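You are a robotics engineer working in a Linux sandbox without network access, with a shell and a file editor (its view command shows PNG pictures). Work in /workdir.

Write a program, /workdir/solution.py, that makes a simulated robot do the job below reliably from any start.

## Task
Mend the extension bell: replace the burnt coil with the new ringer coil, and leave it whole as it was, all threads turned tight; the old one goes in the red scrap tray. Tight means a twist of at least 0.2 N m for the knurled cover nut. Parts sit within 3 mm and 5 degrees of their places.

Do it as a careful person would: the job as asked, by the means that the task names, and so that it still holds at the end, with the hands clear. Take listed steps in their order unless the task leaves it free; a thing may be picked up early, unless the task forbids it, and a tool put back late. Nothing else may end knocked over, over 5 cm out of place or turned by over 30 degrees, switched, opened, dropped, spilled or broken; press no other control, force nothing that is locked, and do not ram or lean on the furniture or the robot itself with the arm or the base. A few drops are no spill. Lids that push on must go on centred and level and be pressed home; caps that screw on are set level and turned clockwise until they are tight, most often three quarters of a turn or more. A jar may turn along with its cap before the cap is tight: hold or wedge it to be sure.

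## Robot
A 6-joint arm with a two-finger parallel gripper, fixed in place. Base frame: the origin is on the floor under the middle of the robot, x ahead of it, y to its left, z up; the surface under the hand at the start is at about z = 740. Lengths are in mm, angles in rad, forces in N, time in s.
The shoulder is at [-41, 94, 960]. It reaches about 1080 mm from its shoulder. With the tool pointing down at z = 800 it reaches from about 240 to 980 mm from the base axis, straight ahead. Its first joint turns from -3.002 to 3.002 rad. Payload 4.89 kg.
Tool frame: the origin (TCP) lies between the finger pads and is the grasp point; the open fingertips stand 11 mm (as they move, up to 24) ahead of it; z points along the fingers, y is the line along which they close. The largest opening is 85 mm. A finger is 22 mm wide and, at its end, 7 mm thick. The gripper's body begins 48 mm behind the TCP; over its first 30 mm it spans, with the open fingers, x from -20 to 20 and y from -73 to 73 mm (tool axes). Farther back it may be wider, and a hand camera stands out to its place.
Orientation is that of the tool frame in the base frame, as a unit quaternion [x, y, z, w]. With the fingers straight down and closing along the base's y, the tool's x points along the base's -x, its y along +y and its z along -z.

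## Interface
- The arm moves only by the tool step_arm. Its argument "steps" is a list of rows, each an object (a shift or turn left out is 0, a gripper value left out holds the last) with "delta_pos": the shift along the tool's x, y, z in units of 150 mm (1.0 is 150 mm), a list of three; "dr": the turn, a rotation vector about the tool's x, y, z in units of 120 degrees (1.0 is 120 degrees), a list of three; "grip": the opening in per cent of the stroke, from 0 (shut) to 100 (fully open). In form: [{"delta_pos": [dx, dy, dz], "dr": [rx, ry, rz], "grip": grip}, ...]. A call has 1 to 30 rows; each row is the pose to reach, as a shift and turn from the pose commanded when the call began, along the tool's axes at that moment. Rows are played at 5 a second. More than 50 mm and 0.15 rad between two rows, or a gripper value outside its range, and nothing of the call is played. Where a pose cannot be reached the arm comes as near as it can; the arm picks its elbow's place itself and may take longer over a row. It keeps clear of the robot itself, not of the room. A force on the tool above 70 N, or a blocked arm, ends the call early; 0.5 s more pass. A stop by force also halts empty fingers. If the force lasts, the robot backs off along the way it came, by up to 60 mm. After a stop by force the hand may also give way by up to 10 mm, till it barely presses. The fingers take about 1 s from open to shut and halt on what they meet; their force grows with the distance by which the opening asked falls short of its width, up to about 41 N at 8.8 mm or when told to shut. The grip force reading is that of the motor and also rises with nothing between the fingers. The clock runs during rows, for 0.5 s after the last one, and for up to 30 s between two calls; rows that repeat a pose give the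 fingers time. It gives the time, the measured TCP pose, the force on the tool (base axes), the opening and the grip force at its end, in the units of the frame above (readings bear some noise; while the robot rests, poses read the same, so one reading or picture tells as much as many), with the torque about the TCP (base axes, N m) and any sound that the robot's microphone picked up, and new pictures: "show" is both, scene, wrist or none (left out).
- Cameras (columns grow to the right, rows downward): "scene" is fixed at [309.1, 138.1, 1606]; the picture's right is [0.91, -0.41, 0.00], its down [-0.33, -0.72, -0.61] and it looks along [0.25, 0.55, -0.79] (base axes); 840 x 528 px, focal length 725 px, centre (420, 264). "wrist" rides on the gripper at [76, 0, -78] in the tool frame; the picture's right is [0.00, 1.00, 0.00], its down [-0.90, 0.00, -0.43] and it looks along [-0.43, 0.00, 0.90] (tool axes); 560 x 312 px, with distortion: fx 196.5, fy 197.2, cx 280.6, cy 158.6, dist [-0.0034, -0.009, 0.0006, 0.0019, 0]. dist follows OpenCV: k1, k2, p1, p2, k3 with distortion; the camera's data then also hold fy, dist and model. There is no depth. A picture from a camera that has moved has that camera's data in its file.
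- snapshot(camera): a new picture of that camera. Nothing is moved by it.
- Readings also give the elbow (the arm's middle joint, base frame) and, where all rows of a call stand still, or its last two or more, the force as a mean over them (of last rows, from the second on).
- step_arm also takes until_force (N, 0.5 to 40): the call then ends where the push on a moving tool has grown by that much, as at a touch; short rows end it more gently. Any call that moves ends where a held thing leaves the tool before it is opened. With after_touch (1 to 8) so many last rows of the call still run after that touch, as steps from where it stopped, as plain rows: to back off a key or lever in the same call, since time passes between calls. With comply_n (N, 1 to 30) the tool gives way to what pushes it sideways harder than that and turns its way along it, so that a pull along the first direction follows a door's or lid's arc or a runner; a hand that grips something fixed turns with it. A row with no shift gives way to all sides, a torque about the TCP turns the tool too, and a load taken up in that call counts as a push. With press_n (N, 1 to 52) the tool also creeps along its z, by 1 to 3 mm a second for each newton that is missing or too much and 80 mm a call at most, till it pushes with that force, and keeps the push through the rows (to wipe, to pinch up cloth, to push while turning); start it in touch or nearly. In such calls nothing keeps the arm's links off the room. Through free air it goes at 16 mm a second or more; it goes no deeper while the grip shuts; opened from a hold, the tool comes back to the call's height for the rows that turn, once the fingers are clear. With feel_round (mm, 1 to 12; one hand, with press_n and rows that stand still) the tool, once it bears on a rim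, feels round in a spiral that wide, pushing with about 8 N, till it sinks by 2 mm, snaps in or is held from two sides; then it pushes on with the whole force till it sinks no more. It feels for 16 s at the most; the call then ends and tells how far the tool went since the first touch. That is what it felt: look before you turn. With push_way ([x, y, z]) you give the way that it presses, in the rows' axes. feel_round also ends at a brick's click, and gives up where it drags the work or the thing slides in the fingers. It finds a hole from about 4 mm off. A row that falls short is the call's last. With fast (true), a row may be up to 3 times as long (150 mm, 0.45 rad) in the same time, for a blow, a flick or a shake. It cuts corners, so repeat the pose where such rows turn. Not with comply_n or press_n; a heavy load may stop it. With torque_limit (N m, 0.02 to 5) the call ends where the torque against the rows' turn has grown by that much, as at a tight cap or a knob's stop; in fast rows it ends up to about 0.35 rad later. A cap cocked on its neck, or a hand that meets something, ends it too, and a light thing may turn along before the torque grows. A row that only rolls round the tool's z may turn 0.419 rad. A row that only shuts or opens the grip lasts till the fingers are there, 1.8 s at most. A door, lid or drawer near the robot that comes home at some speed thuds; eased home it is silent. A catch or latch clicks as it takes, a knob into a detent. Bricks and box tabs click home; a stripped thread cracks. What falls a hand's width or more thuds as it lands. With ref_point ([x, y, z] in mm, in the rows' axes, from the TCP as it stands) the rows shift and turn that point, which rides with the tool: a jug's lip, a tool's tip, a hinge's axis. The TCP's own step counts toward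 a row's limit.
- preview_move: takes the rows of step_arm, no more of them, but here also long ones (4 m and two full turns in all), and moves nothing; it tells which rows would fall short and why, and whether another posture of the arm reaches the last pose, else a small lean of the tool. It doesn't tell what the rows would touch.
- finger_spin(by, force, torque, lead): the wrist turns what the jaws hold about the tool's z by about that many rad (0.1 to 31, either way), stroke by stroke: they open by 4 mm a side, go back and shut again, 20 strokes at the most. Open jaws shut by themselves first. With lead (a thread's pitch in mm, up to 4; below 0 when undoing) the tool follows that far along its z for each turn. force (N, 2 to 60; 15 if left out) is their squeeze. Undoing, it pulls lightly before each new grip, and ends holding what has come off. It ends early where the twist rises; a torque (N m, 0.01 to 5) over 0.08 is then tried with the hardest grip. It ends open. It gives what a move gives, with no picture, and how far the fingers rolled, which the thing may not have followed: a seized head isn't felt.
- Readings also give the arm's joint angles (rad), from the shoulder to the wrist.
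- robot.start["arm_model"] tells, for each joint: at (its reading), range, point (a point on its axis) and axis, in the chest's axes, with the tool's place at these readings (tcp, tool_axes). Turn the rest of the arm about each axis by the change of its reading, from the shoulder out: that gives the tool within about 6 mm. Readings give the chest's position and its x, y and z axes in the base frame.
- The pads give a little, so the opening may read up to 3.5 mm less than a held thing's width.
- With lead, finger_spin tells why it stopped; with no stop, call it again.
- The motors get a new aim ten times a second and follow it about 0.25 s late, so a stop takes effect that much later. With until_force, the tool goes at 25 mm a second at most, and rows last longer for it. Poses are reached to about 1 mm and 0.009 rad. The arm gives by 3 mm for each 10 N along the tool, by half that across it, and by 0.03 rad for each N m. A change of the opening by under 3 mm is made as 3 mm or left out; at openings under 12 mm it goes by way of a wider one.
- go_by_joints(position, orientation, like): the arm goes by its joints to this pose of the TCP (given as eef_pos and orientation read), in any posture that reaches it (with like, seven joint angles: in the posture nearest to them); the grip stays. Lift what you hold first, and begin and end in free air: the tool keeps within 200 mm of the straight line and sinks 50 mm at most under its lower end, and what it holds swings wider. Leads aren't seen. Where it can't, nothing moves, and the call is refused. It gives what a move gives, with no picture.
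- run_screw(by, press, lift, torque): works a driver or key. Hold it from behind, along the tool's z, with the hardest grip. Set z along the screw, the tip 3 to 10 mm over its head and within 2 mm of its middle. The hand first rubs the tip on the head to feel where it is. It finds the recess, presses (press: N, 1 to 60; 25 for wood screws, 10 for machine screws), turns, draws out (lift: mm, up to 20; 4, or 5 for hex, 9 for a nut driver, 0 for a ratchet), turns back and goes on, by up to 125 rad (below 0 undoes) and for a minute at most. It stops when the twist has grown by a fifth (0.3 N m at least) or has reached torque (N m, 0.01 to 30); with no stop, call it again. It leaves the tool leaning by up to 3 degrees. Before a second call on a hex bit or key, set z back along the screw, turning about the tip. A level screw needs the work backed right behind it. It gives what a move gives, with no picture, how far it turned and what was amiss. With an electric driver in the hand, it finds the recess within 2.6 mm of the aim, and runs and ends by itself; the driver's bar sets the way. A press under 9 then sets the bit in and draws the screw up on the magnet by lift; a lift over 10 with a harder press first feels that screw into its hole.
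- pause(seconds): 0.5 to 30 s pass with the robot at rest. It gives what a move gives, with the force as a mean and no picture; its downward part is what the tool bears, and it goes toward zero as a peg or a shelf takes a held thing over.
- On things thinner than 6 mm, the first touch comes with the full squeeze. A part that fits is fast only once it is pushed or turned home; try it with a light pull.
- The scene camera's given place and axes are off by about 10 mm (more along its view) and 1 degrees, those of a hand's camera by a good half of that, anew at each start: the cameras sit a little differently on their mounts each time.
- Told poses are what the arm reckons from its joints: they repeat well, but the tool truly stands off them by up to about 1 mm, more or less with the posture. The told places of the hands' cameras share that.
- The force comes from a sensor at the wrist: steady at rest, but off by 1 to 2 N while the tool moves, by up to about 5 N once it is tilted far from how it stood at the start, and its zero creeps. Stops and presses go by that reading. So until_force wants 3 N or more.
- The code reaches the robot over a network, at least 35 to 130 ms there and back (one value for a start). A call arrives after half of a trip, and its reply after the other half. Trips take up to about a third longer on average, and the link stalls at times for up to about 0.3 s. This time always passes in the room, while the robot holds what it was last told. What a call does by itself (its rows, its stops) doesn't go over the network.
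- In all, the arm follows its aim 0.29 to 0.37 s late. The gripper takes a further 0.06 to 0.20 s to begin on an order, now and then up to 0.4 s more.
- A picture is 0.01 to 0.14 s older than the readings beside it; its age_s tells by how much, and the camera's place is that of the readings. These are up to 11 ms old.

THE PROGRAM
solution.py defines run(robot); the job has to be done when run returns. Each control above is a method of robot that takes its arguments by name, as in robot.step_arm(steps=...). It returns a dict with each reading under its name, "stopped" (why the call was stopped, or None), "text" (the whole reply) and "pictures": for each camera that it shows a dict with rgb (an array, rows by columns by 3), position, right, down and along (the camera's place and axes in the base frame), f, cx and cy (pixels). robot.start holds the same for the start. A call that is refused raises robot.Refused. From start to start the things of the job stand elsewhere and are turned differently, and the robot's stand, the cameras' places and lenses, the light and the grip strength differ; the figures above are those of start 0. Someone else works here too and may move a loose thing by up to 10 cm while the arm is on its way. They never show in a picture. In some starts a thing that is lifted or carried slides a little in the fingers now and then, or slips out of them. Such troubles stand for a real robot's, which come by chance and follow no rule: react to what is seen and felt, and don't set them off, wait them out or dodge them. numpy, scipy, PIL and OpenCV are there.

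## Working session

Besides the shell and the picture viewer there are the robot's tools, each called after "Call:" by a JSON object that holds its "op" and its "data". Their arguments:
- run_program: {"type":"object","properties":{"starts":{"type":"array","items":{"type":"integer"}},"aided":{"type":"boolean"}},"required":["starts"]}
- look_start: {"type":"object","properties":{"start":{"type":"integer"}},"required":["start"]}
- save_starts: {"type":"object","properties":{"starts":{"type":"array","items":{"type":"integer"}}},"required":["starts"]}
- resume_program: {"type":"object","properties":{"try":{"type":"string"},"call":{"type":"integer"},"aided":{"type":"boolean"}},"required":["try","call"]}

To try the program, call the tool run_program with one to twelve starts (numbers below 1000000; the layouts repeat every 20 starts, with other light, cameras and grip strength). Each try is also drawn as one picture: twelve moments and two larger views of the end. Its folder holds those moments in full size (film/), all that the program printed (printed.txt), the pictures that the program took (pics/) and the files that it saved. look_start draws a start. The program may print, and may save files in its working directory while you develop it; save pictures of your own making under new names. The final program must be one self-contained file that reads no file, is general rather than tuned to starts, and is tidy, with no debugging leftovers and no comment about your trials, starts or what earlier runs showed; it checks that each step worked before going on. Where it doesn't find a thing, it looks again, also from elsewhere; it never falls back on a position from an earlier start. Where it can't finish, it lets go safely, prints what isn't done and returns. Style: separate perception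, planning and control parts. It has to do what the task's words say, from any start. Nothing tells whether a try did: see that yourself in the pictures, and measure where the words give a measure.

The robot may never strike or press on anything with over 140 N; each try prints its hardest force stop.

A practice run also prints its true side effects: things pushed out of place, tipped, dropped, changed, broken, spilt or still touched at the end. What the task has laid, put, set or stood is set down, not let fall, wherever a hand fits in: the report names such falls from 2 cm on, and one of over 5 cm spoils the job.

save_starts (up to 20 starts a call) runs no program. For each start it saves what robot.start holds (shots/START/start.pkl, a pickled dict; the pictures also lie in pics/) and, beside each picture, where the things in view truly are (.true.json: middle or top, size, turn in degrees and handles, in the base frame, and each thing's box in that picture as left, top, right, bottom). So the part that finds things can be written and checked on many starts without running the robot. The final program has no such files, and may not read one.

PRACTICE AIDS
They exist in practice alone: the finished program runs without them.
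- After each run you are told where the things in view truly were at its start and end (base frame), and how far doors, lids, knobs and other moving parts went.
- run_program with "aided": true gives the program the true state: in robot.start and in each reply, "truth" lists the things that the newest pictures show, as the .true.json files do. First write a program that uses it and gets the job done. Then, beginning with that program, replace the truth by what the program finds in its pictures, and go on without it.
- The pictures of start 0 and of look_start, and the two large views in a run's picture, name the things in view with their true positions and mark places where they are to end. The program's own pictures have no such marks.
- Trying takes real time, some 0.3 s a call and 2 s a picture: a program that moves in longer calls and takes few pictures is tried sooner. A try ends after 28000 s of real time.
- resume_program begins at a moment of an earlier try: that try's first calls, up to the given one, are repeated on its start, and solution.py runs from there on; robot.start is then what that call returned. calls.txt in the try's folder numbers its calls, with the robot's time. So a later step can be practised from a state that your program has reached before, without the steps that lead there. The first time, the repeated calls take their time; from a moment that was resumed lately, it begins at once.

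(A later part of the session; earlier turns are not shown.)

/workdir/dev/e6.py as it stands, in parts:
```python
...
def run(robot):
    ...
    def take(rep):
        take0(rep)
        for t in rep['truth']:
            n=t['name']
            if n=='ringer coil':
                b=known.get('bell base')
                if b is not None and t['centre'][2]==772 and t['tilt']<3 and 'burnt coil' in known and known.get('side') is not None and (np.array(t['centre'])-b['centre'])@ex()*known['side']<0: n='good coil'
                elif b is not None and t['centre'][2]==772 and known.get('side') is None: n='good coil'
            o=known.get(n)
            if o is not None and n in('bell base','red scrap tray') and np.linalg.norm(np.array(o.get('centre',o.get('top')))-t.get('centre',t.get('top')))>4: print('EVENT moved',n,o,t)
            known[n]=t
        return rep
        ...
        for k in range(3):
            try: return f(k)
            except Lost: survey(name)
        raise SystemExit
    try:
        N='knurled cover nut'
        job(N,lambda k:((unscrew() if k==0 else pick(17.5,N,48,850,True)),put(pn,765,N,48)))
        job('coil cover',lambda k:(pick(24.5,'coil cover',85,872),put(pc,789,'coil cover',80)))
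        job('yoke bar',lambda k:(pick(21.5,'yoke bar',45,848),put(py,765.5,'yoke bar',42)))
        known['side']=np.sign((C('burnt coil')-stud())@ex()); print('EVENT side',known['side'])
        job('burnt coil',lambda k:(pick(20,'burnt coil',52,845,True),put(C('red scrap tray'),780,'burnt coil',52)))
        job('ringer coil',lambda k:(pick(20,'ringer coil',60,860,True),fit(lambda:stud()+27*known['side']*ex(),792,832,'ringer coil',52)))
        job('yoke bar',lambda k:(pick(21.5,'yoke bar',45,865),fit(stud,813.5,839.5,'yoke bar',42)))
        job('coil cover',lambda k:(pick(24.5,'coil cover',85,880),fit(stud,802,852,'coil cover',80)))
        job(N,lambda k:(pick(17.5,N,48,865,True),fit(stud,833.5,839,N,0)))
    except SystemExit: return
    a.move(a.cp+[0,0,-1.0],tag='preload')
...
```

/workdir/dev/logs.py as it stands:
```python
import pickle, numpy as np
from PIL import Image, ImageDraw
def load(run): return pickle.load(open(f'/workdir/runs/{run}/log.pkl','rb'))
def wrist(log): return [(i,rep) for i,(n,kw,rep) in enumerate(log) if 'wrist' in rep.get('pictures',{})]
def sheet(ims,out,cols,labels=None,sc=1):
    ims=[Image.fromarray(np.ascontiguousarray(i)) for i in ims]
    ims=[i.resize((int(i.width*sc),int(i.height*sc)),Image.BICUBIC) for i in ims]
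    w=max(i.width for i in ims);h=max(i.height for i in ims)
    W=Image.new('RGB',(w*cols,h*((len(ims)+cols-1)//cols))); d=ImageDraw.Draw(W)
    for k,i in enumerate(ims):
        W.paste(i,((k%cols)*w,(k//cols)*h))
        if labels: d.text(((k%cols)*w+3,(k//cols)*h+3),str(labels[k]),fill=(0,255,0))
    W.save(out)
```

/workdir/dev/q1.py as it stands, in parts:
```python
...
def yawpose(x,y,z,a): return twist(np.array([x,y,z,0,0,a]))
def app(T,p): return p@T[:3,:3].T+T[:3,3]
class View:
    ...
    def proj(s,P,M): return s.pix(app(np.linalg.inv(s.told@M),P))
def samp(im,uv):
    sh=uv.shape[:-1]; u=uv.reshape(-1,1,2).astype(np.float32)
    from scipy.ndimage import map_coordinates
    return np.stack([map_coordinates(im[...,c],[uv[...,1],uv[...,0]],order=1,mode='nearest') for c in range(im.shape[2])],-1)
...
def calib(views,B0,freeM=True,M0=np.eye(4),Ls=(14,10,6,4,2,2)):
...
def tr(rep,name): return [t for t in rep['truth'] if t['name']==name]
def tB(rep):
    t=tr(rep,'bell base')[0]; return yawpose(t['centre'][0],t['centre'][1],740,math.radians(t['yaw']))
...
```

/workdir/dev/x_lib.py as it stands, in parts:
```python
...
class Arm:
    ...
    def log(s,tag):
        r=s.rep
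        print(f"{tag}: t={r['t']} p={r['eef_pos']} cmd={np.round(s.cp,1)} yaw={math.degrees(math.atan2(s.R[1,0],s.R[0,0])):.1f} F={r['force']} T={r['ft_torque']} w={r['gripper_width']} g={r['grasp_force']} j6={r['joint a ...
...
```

View /workdir/pics/v.png

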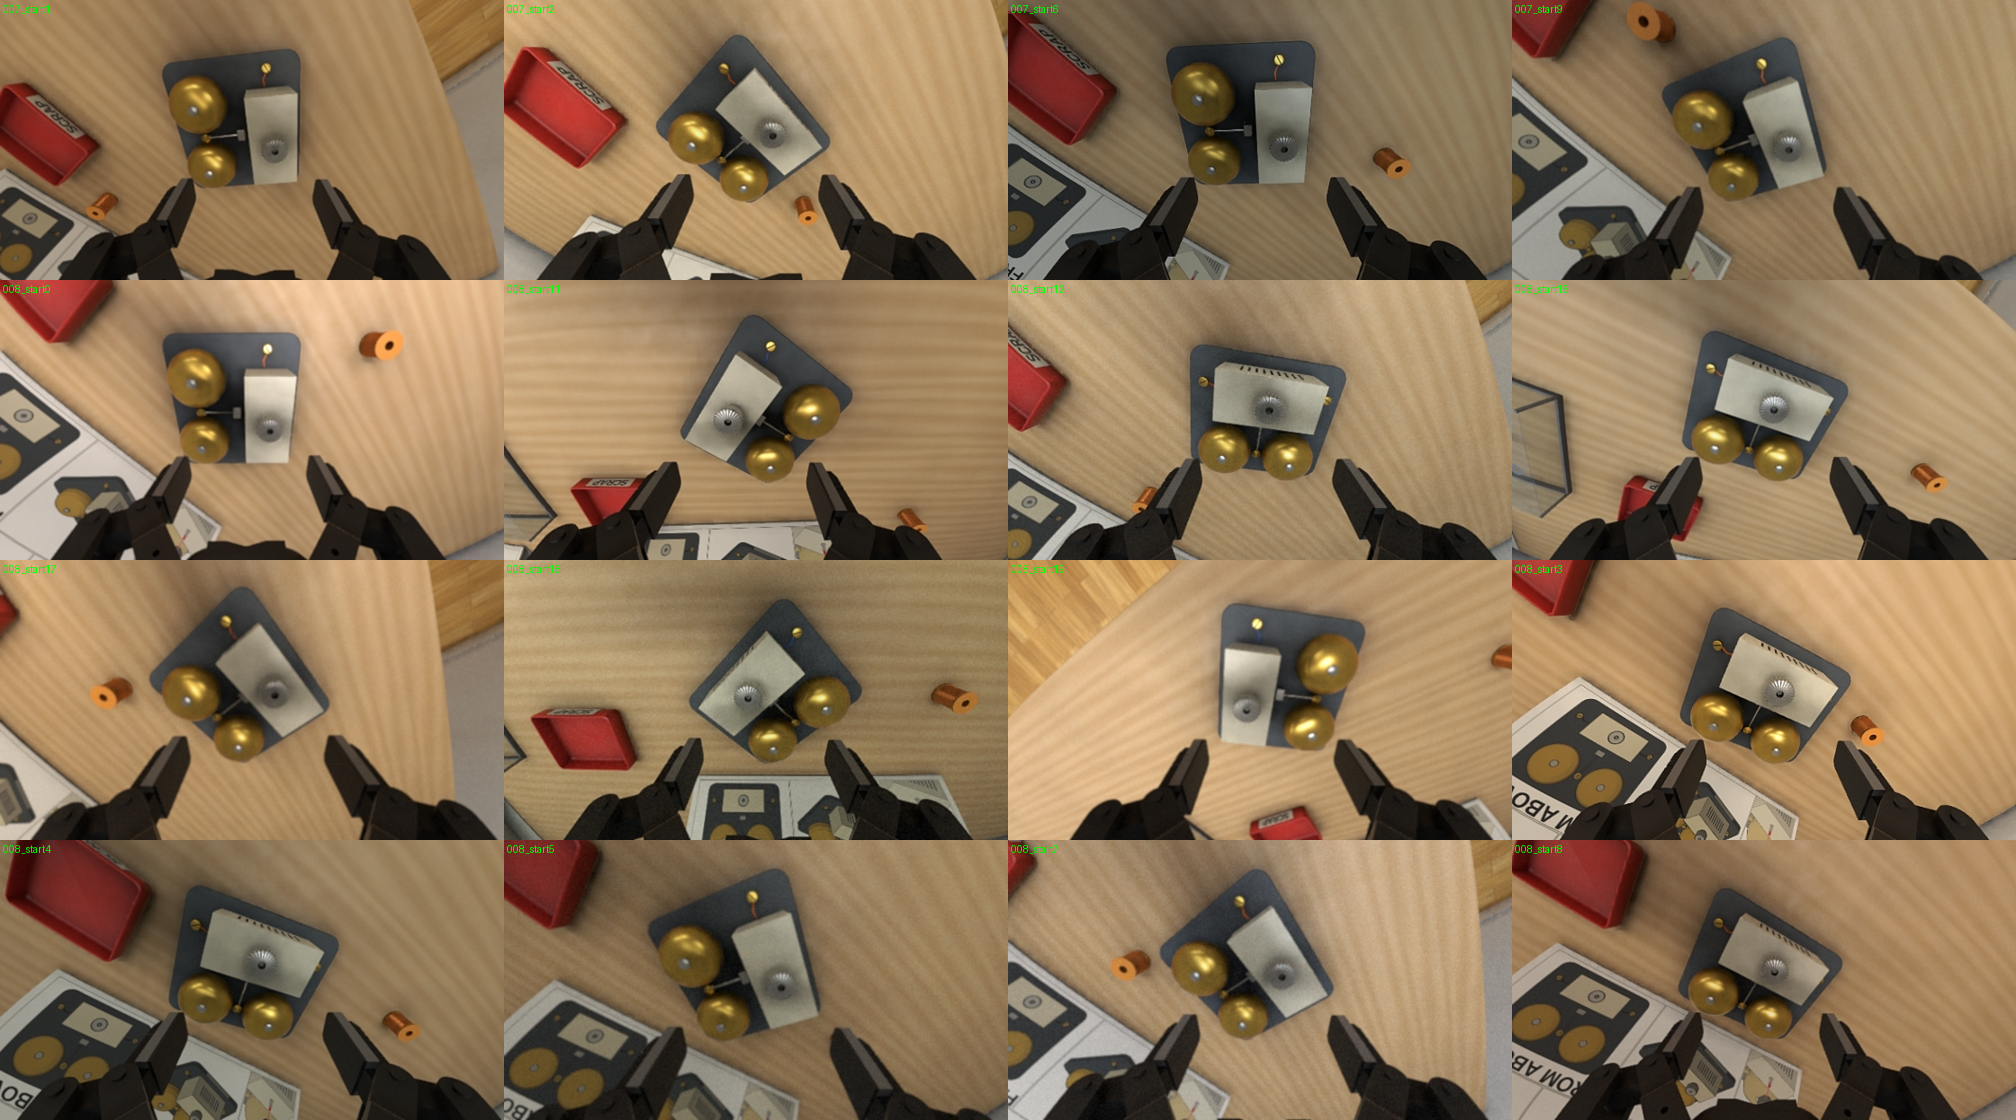

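```bash
cd /workdir/dev; ls ../shots/0/pics; cat ../shots/0/pics/*scene.true.json | head -c 1500; python3 - <<'E'
import json,glob
from logs import *
import os
for p in sorted(glob.glob('/workdir/runs/00[78]*/log.pkl')):
    r=os.path.basename(os.path.dirname(p)); L=load(r); T={}
    for n,k,rep in L[:20]:
        for t in rep['truth']:
            if not(t['name']=='ringer coil' and t['centre'][2]>760): T.setdefault(t['name'],t)
    import math,numpy as np
    C=T.get('bell leaflet')
    if not C: print(r,'none');continue
    a=math.radians(C['yaw']); ey=np.array([-math.sin(a),math.cos(a)]); ex=np.array([ey[1],-ey[0]]); o=[]
    for n in('knurled cover nut','bell base','ringer coil','scrap tray'):
        v=np.array(T[n]['centre'][:2])-C['centre'][:2]; o.append((int(v@ex),int(abs(v@ey)-C['size'][1]/2),int(np.hypot(*T[n]['centre'][:2]))))
    print(r,C['size'],C['yaw'],o,list(T))
E
```

```text
000_scene.json
000_scene.png
000_scene.true.json
000_wrist.json
000_wrist.png
000_wrist.true.json
{"time_s": 0.0, "things": [{"name": "bell base", "centre": [584.0, 681.0, 777.0], "size": [180.0, 160.0, 74.0], "yaw": -130.0, "tilt": 0, "foot_top_z": [740.0, 814.0], "box": [377, 229, 511, 347]}, {"name": "ringer coil", "centre": [405.0, 729.0, 756.0], "size": [28.0, 28.0, 32.0], "yaw": 148.0, "tilt": 0, "foot_top_z": [740.0, 772.0], "box": [307, 279, 330, 308]}, {"name": "coil cover", "centre": [552.0, 707.0, 777.0], "size": [102.0, 50.0, 49.0], "yaw": -130.0, "tilt": 0, "foot_top_z": [753.0, 802.0], "box": [392, 223, 446, 305]}, {"name": "knurled cover nut", "centre": [552.0, 707.0, 810.0], "size": [26.0, 26.0, 16.0], "yaw": -130.0, "tilt": 0, "foot_top_z": [802.0, 818.0], "box": [410, 239, 429, 258]}, {"name": "red scrap tray", "top": [635.0, 435.0, 744.0], "size": [108.0, 88.0],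 "yaw": -93.0}]}007_start1 [420.0, 193.0, 265.0] -87.0 [(-34, 359, 686), (-9, 327, 690), (54, 70, 859), (174, 118, 762)] ['bell base', 'ringer coil', 'coil cover', 'knurled cover nut', 'red scrap tray', 'scrap tray', 'bell leaflet']
007_start2 [420.0, 193.0, 265.0] -75.0 [(52, 314, 679), (63, 274, 707), (-83, 218, 836), (272, 178, 717)] ['bell base', 'ringer coil', 'coil cover', 'knurled cover nut', 'red scrap tray', 'scrap tray', 'bell leaflet']
007_start6 [420.0, 193.0, 265.0] -92.0 [(-47, 269, 703), (-20, 238, 705), (-190, 345, 776), (174, 109, 696)] ['bell base', 'ringer coil', 'coil cover', 'knurled cover nut', 'red scrap tray', 'case cover', 'scrap tray', 'bell leaflet']
007_start9 [420.0, 193.0, 265.0] -96.0 [(-46, 227, 831), (-34, 187, 845), (115, 186, 734), (232, 110, 717)] ['bell base', 'ringer coil', 'coil cover', 'knurled cover nut', 'red scrap tray', 'scrap tray', 'case cover', 'bell leaflet']
008_start0 [420.0, 193.0, 265.0] -91.0 [(-63, 215, 896), (-38, 183, 897), (-82, 363, 833), (206, 127, 769)] ['bell base', 'ringer coil', 'coil cover', 'knurled cover nut', 'red scrap tray', 'bell leaflet', 'scrap tray']
008_start11 [420.0, 193.0, 265.0] -136.0 [(-18, 243, 563), (-52, 219, 586), (-314, 5, 839), (190, 67, 781)] ['bell base', 'ringer coil', 'coil cover', 'knurled cover nut', 'red scrap tray', 'bell leaflet', 'scrap tray']
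008_start12 [420.0, 193.0, 265.0] -88.0 [(-5, 354, 624), (-29, 321, 664), (-3, 93, 824), (233, 141, 677)] ['bell base', 'ringer coil', 'coil cover', 'knurled cover nut', 'red scrap tray', 'scrap tray', 'bell leaflet']
008_start15 none
008_start17 none
008_start18 [420.0, 193.0, 265.0] -93.0 [(110, 177, 602), (80, 148, 630), (-150, 149, 672), (363, 78, 753)] ['bell base', 'ringer coil', 'coil cover', 'knurled cover nut', 'red scrap tray', 'case cover', 'scrap tray', 'bell leaflet']
008_start19 none
008_start3 [420.0, 193.0, 265.0] -95.0 [(31, 176, 891), (20, 137, 927), (-114, 206, 979), (305, 107, 788)] ['bell base', 'ringer coil', 'coil cover', 'knurled cover nut', 'red scrap tray', 'case cover', 'scrap tray', 'bell leaflet']
008_start4 [420.0, 193.0, 265.0] -91.0 [(16, 175, 824), (5, 136, 863), (-214, 201, 961), (204, 111, 788)] ['bell base', 'ringer coil', 'coil cover', 'knurled cover nut', 'red scrap tray', 'case cover', 'scrap tray', 'bell leaflet']
008_start5 [420.0, 193.0, 265.0] -88.0 [(-5, 185, 800), (17, 152, 814), (-163, 146, 931), (264, 132, 724)] ['bell base', 'ringer coil', 'coil cover', 'knurled cover nut', 'red scrap tray', 'bell leaflet', 'scrap tray']
008_start7 [420.0, 193.0, 265.0] -80.0 [(-40, 253, 834), (-36, 212, 858), (69, 110, 861), (282, 87, 769)] ['bell base', 'ringer coil', 'coil cover', 'knurled cover nut', 'red scrap tray', 'scrap tray', 'case cover', 'bell leaflet']
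008_start8 [420.0, 193.0, 265.0] 177.0 [(-32, 152, 784), (-35, 111, 819), (145, 206, 647), (203, 116, 709)] ['bell base', 'ringer coil', 'coil cover', 'knurled cover nut', 'red scrap tray', 'bell leaflet', 'scrap tray']
```

```bash
cd /workdir/dev; cat > q3.py <<'E'
from q1 import *
import pickle
np.set_printoptions(suppress=True,linewidth=200)
old=pickle.load(open('cache/calib0.pkl','rb')); out={}
for r in old:
    if r<'007': continue
    W=wrist(load(r)); B0=tB(W[1][1])
    sel=[]
    for k,(i,rep) in enumerate(W[1:45]):
        if not tr(rep,'bell base'): continue
        if np.abs(tB(rep)-B0).max()>1.5: break
        if np.linalg.norm(np.array(rep['eef_pos'][:2])-B0[:2,3])<170 and not rep['stopped']: sel.append(rep)
    vs=[View(rep) for rep in sel]
    (M,B,g),x,s,n=calib(vs,B0,M0=old[r][0],Ls=(4,3,2,2)); out[r]=(M,B)
    print(r,np.round(np.r_[M[:3,3],Rot.from_matrix(M[:3,:3]).as_rotvec()*100],2),np.round(x[6:],2),round(s,2),len(n))
pickle.dump(out,open('cache/calib1.pkl','wb'))
E
python3 q3.py
cat > q4.py <<'E'
from q1 import *
import pickle
C=pickle.load(open('cache/calib1.pkl','rb'))
r='007_start1'; W=wrist(load(r)); M,B=C[r]
def ortho(v,z,half=105,s=3):
    g=np.arange(-half,half,1/s); X,Y=np.meshgrid(g,-g); P=app(B,np.stack([X,Y,0*X+z],-1))
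    uv=v.proj(P,M).astype(np.float32); im=cv2.remap(v.p['rgb'],uv[...,0],uv[...,1],cv2.INTER_CUBIC)
    im=np.clip(im*1.3,0,255).astype(np.uint8)
    for k in range(-100,101,20):
        for j in range(-100,101,20): cv2.circle(im,(int((k+half)*s),int((half-j)*s)),1,(0,255,0),-1)
    return im
ims=[ortho(View(W[k][1]),z) for k,z in((3,13),(3,25),(3,40),(30,16),(30,48),(22,57))]
sheet(ims,'/workdir/pics/v.png',3)
E
python3 q4.py
```

```text
007_start1 [ -0.19  -2.55 -11.96  -0.57  -0.47  -0.45] [-0.64 -1.07 -0.03 -0.03] 0.21 29
007_start2 [-0.41  2.83 -3.83  0.3   0.66 -0.23] [-0.01  0.46 -0.29  0.01] 0.23 33
007_start6 [ 0.19  0.23  0.02 -0.94 -0.43  0.14] [ 0.27 -0.76 -0.33 -0.02] 0.26 27
007_start9 [-1.7  -3.86  0.79  0.53 -0.21  0.23] [ 0.46  0.13  0.46 -0.08] 0.23 34
008_start0 [  2.79   0.6  -16.25   0.63   0.48   0.63] [-1.01 -0.52  1.04 -0.14] 0.18 29
008_start11 [ 7.19 -3.44 -2.98 -0.64  1.24 -0.66] [-1.21 -1.05  0.93 -0.2 ] 0.21 22
008_start12 [-5.21  0.87  1.75  0.07  0.91 -0.3 ] [-1.18 -0.18  0.63 -0.14] 0.2 30
008_start15 [-0.73  0.58 -0.83 -0.47  0.19  0.18] [-0.35 -0.55 -0.69 -0.12] 0.22 29
008_start17 [-2.52  2.34  5.37 -0.34  0.22  0.54] [-1.58 -0.27  0.55 -0.32] 0.25 33
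008_start18 [-3.47 -1.64 -7.27 -0.4  -1.18 -1.13] [-0.52  0.44 -0.24 -0.03] 0.22 29
008_start19 [-7.01 -0.68 -3.55  0.08 -0.   -0.09] [ 0.7  -1.11 -0.11 -0.08] 0.24 29
008_start3 [-3.21 -1.83 -0.68 -0.82 -0.26 -0.53] [ 0.06  0.41  0.29 -0.11] 0.23 34
008_start4 [-1.46  5.03  5.41 -0.36  0.15  0.33] [ 0.75 -0.58  0.31  0.02] 0.21 16
008_start5 [-0.6  -1.7  11.99  0.51 -0.29 -0.28] [-0.26  0.57 -0.05 -0.26] 0.32 27
008_start7 [-0.55  1.54 -1.32 -0.98 -1.12 -0.11] [-0.29  0.21 -0.1  -0.18] 0.24 33
008_start8 [  3.6    0.73 -12.15  -0.85  -0.75  -0.19] [-1.5  -0.93 -0.36 -0.17] 0.22 29
```

View /workdir/pics/v.png

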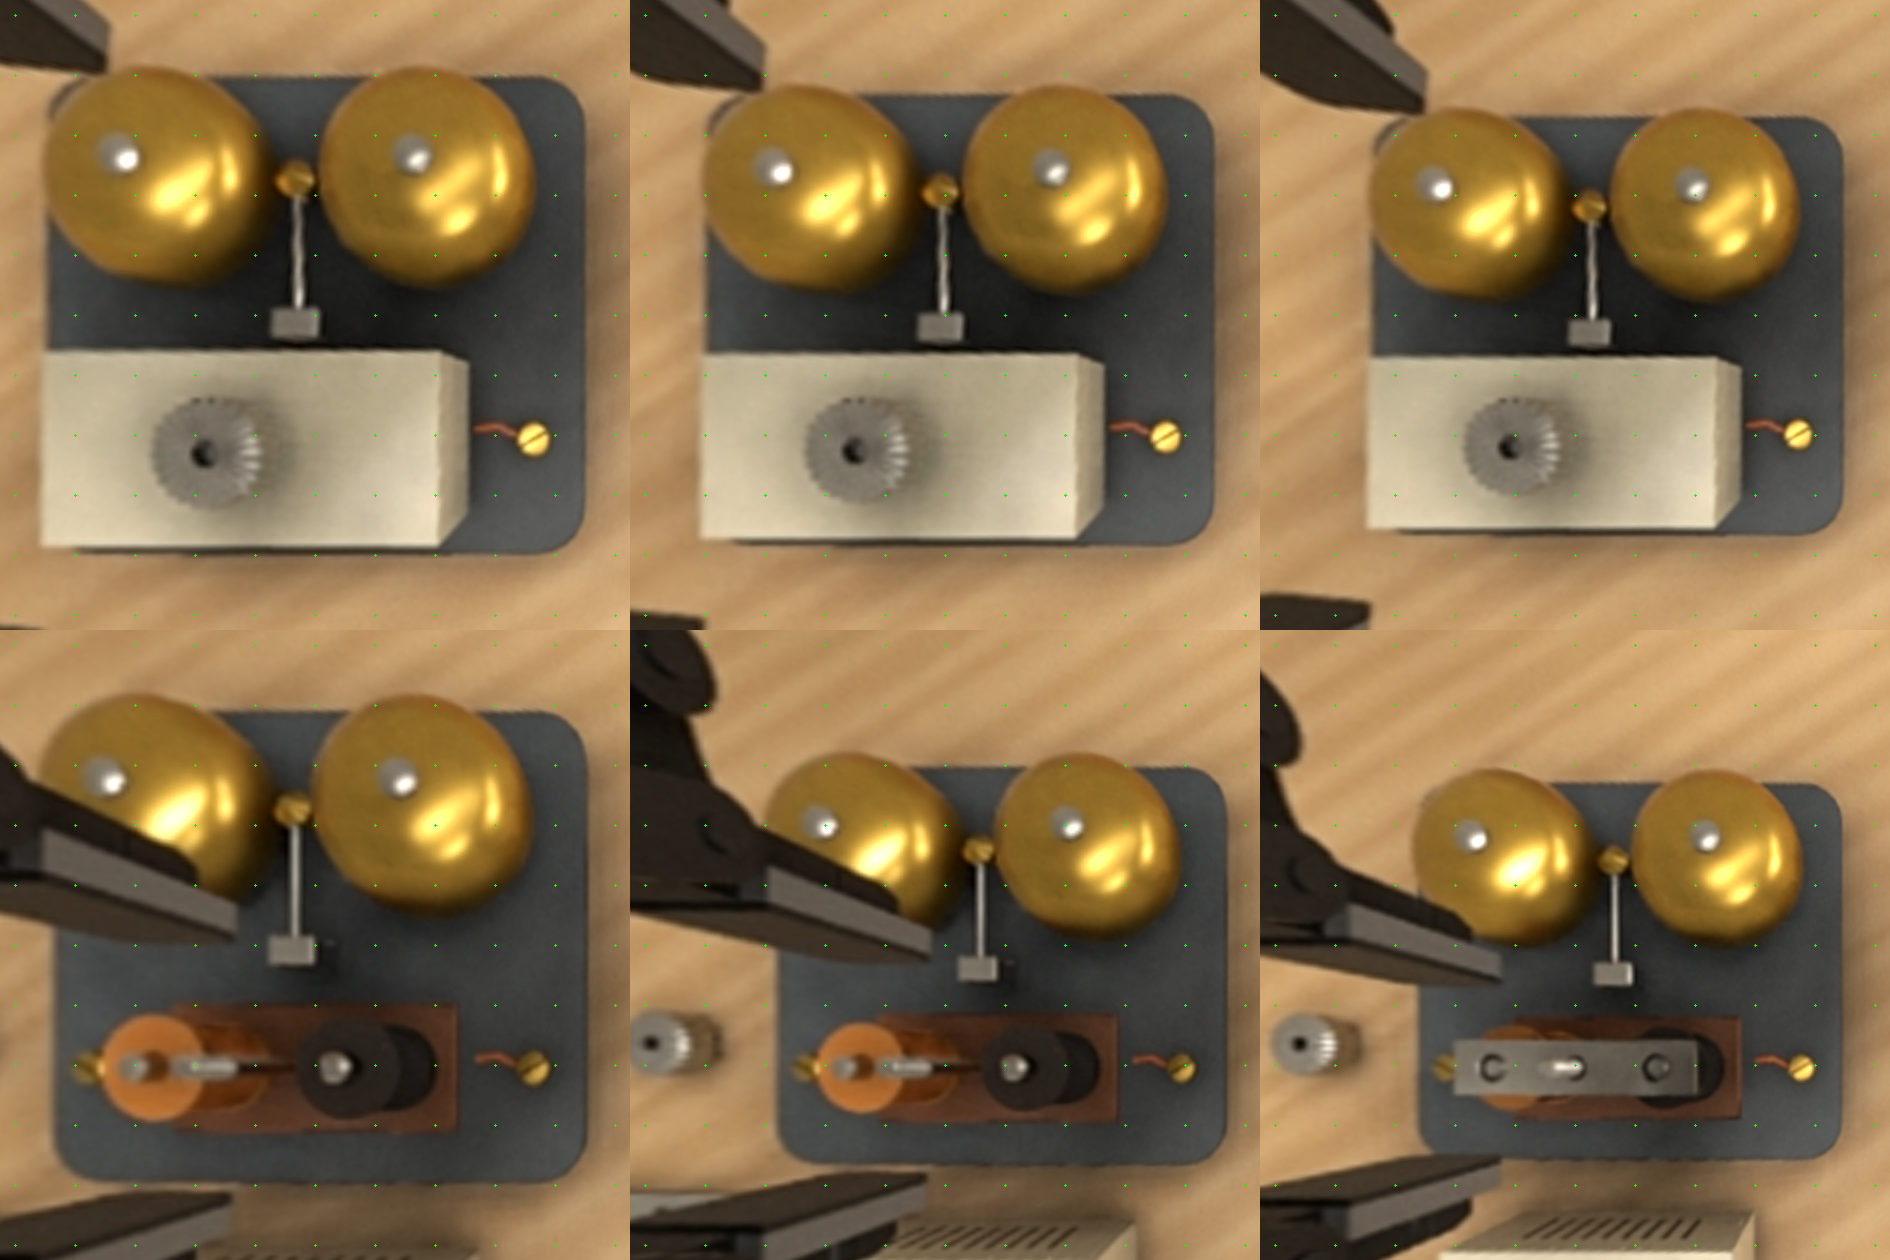

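```bash
cd /workdir/dev; cat > q5.py <<'E'
from q1 import *
import pickle
np.set_printoptions(suppress=True,linewidth=200,precision=2)
C=pickle.load(open('cache/calib1.pkl','rb'))
def feat(rgb):
    l=np.log(rgb+4); return np.stack([l[...,0]-l[...,1],l[...,2]-l[...,1],l[...,1]],-1)
def ref(f):
    m=(f[...,0]>0.05)&(f[...,0]<0.45)&(f[...,1]<-0.12)&(f[...,1]>-0.6)&(f[...,2]>3.9)
    return np.median(f[m],0)
rng=np.random.default_rng(0)
S={}
def ring(r0,r1,z,n=30):
    a=rng.uniform(0,6.28,n); r=rng.uniform(r0,r1,n); return np.stack([r*np.cos(a),r*np.sin(a),0*a+z],1)
def rect(x,y,z,n=40): return np.stack([rng.uniform(*x,n),rng.uniform(*y,n),np.full(n,z)],1)
for r,(M,B) in C.items():
    W=wrist(load(r)); refs=[]
    for k,(i,rep) in enumerate(W[1:75]):
        v=View(rep); f=feat(v.sm); f0=ref(f); refs.append(f0); f=f-f0; cam=(v.told@M)[:3,3]
        def add(name,P):
            uv=v.proj(P,M); c=app(np.linalg.inv(v.told@M),P)
            ok=(uv[:,0]>3)&(uv[:,0]<556)&(uv[:,1]>3)&(uv[:,1]<np.where(abs(uv[:,0]-280)<12,230,180))&(c[:,2]>0)
            if ok.any(): S.setdefault(name,[]).append(samp(f,uv[ok]))
        def side(name,c,rad,z0,z1):
            a=math.atan2(cam[1]-c[1],cam[0]-c[0])+rng.uniform(-0.8,0.8,20)
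            if np.hypot(*(cam-c)[:2])>0.5*(cam[2]-c[2]): add(name,c+np.stack([rad*np.cos(a),rad*np.sin(a),rng.uniform(z0,z1,20)],1))
        if k<6:
            add('plate',app(B,rect((80,86),(-25,10),13)*[np.sign(app(np.linalg.inv(B),cam)[0]),1,1]))
            add('brass',app(B,ring(10,22,38)+[41.5,40,0])); add('brass',app(B,ring(10,22,38)+[-41.5,40,0]))
            add('table',app(B,ring(140,150,0)*[1,1,1])[ring(140,150,0)[:,1]<-60]) if 0 else None
            add('table',app(B,rect((-100,100),(-130,-110),0)))
        for t in rep['truth']:
            if 'centre' not in t or t['tilt']>2: continue
            c=np.array(t['centre']); T=yawpose(*c,math.radians(t['yaw'])); n=t['name']; ontable=t['foot_top_z'][0]==740
            if n=='coil cover':
                add('cover',app(T,rect((22,46),(-20,20),24.5)*[rng.choice([-1,1]),1,1]))
                if ontable and abs(app(np.linalg.inv(T),cam)[0])>90: add('coverside',app(T,np.c_[np.full(20,51*np.sign(app(np.linalg.inv(T),cam)[0])),rng.uniform(-20,20,20),rng.uniform(-18,18,20)]))
            if n=='ringer coil' and ontable: add('coil',app(T,ring(7.5,10,16))); side('coilside',c,12.5,-8,8)
            if n=='burnt coil' and c[2]<765: add('burnt',app(T,ring(7.5,10,16))); side('burntside',c,12.5,0,8)
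            if n=='knurled cover nut' and ontable: add('nut',app(T,ring(6.5,9,8))); side('nutside',c,13,-3,3)
            if n=='yoke bar' and ontable: add('yoke',app(T,rect((9,18),(-5,5),4.5)*[rng.choice([-1,1]),1,1]))
            if n=='scrap tray' and k<20: add('tray',app(T,rect((-25,25),(-20,20),-8)))
    refs=np.array(refs); print(r,np.median(refs,0),refs.std(0))
S={k:np.concatenate(v) for k,v in S.items()}
for k,v in S.items(): print(k.ljust(10),len(v),*np.percentile(v,[5,25,50,75,95],axis=0).T)
import matplotlib; matplotlib.use('Agg'); import matplotlib.pyplot as plt
fig,ax=plt.subplots(1,2,figsize=(18,9))
for j,(k,v) in enumerate(S.items()):
    v=v[rng.choice(len(v),800)]; c=plt.cm.tab20(j*1.0/len(S)); ax[0].scatter(v[:,0],v[:,1],s=4,label=k,color=c); ax[1].scatter(v[:,0]-v[:,1],v[:,2],s=4,color=c)
ax[0].legend(markerscale=4); ax[0].grid(); ax[1].grid(); plt.tight_layout(); plt.savefig('/workdir/pics/v.png',dpi=90)
E
python3 q5.py
```

```text
007_start1 [ 0.22 -0.36  4.82] [0.   0.01 0.05]
007_start2 [ 0.19 -0.33  5.04] [0.   0.   0.06]
007_start6 [ 0.15 -0.28  4.77] [0.   0.   0.06]
007_start9 [ 0.17 -0.29  4.88] [0.   0.   0.06]
008_start0 [ 0.2  -0.28  5.08] [0.   0.01 0.05]
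008_start11 [ 0.19 -0.3   4.98] [0.   0.01 0.07]
008_start12 [ 0.16 -0.28  5.  ] [0.   0.01 0.07]
008_start15 [ 0.16 -0.27  4.97] [0.   0.01 0.07]
008_start17 [ 0.21 -0.33  4.97] [0.   0.01 0.08]
008_start18 [ 0.15 -0.31  4.97] [0.   0.01 0.07]
008_start19 [ 0.19 -0.3   5.03] [0.   0.01 0.06]
008_start3 [ 0.22 -0.34  4.99] [0.   0.01 0.06]
008_start4 [ 0.17 -0.31  4.72] [0.   0.   0.06]
008_start5 [ 0.19 -0.32  4.77] [0.   0.   0.06]
008_start7 [ 0.17 -0.26  4.95] [0.   0.01 0.06]
008_start8 [ 0.23 -0.32  4.96] [0.   0.01 0.07]
plate      3840 [-0.25 -0.24 -0.23 -0.22 -0.21] [0.3  0.32 0.33 0.33 0.35] [-0.97 -0.86 -0.73 -0.64 -0.54]
brass      4595 [-0.07  0.01  0.04  0.06  0.07] [-0.6  -0.57 -0.54 -0.48 -0.24] [-0.53 -0.43 -0.37 -0.08  0.38]
table      3222 [-0.03 -0.02 -0.01 -0.    0.02] [-0.01  0.01  0.02  0.04  0.06] [-0.18 -0.02  0.05  0.11  0.18]
cover      17580 [-0.16 -0.15 -0.15 -0.14 -0.13] [0.14 0.16 0.17 0.19 0.2 ] [-0.29 -0.03  0.11  0.25  0.38]
tray       2509 [-0.15  0.61  0.87  0.95  1.  ] [-0.03  0.17  0.2   0.23  0.26] [-1.09 -0.97 -0.88 -0.73 -0.02]
coil       4336 [-0.13  0.22  0.25  0.26  0.29] [-0.51 -0.48 -0.44 -0.34  0.13] [-0.86 -0.35 -0.08 -0.01  0.1 ]
coilside   2911 [-0.02  0.43  0.45  0.48  0.52] [-0.76 -0.64 -0.57 -0.5   0.03] [-1.14 -0.97 -0.85 -0.72 -0.06]
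nut        5945 [-0.18 -0.17 -0.16 -0.15 -0.14] [0.2  0.22 0.24 0.25 0.28] [-0.56 -0.3  -0.17  0.11  0.44]
nutside    3978 [-0.13  0.02  0.03  0.04  0.06] [-0.11 -0.07 -0.05 -0.02  0.14] [-1.07 -0.8  -0.67 -0.55 -0.34]
yoke       4523 [-0.19 -0.18 -0.17 -0.16 -0.14] [0.19 0.22 0.23 0.25 0.27] [-0.68 -0.46 -0.12  0.26  0.54]
coverside  1862 [-0.08 -0.07 -0.06 -0.04 -0.01] [0.02 0.04 0.06 0.08 0.09] [-0.46 -0.25 -0.14 -0.06  0.08]
burnt      1601 [-0.21 -0.09 -0.07 -0.03  0.05] [-0.06  0.15  0.21  0.22  0.32] [-1.88 -1.41 -1.08 -0.88 -0.08]
burntside  1347 [-0.15 -0.09 -0.05  0.01  0.12] [-0.02  0.21  0.25  0.27  0.31] [-2.34 -2.08 -1.82 -1.6  -0.05]Traceback (most recent call last):
  File "/workdir/dev/q5.py", line 45, in <module>
    import matplotlib; matplotlib.use('Agg'); import matplotlib.pyplot as plt
    ^^^^^^^^^^^^^^^^^
ModuleNotFoundError: No module named 'matplotlib'
```

```bash
cd /workdir/dev; cat > v3.py <<'E'
from logs import *
ims=[];lab=[]
for r in('008_start4','008_start11','008_start12','008_start15'):
    W=wrist(load(r))
    for k,(i,rep) in enumerate(W):
        b=[(t['name'],t['tilt']) for t in rep['truth'] if t.get('tilt',0)>8]
        if b and rep['gripper_width']>75 and len([l for l in lab if l.startswith(r+' ')])<6: ims.append(rep['pictures']['wrist']['rgb']); lab.append(f'{r} {k} {b}')
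sheet(ims,'/workdir/pics/v.png',4,lab,0.9)
E
python3 v3.py
```

```text
(no output)
```

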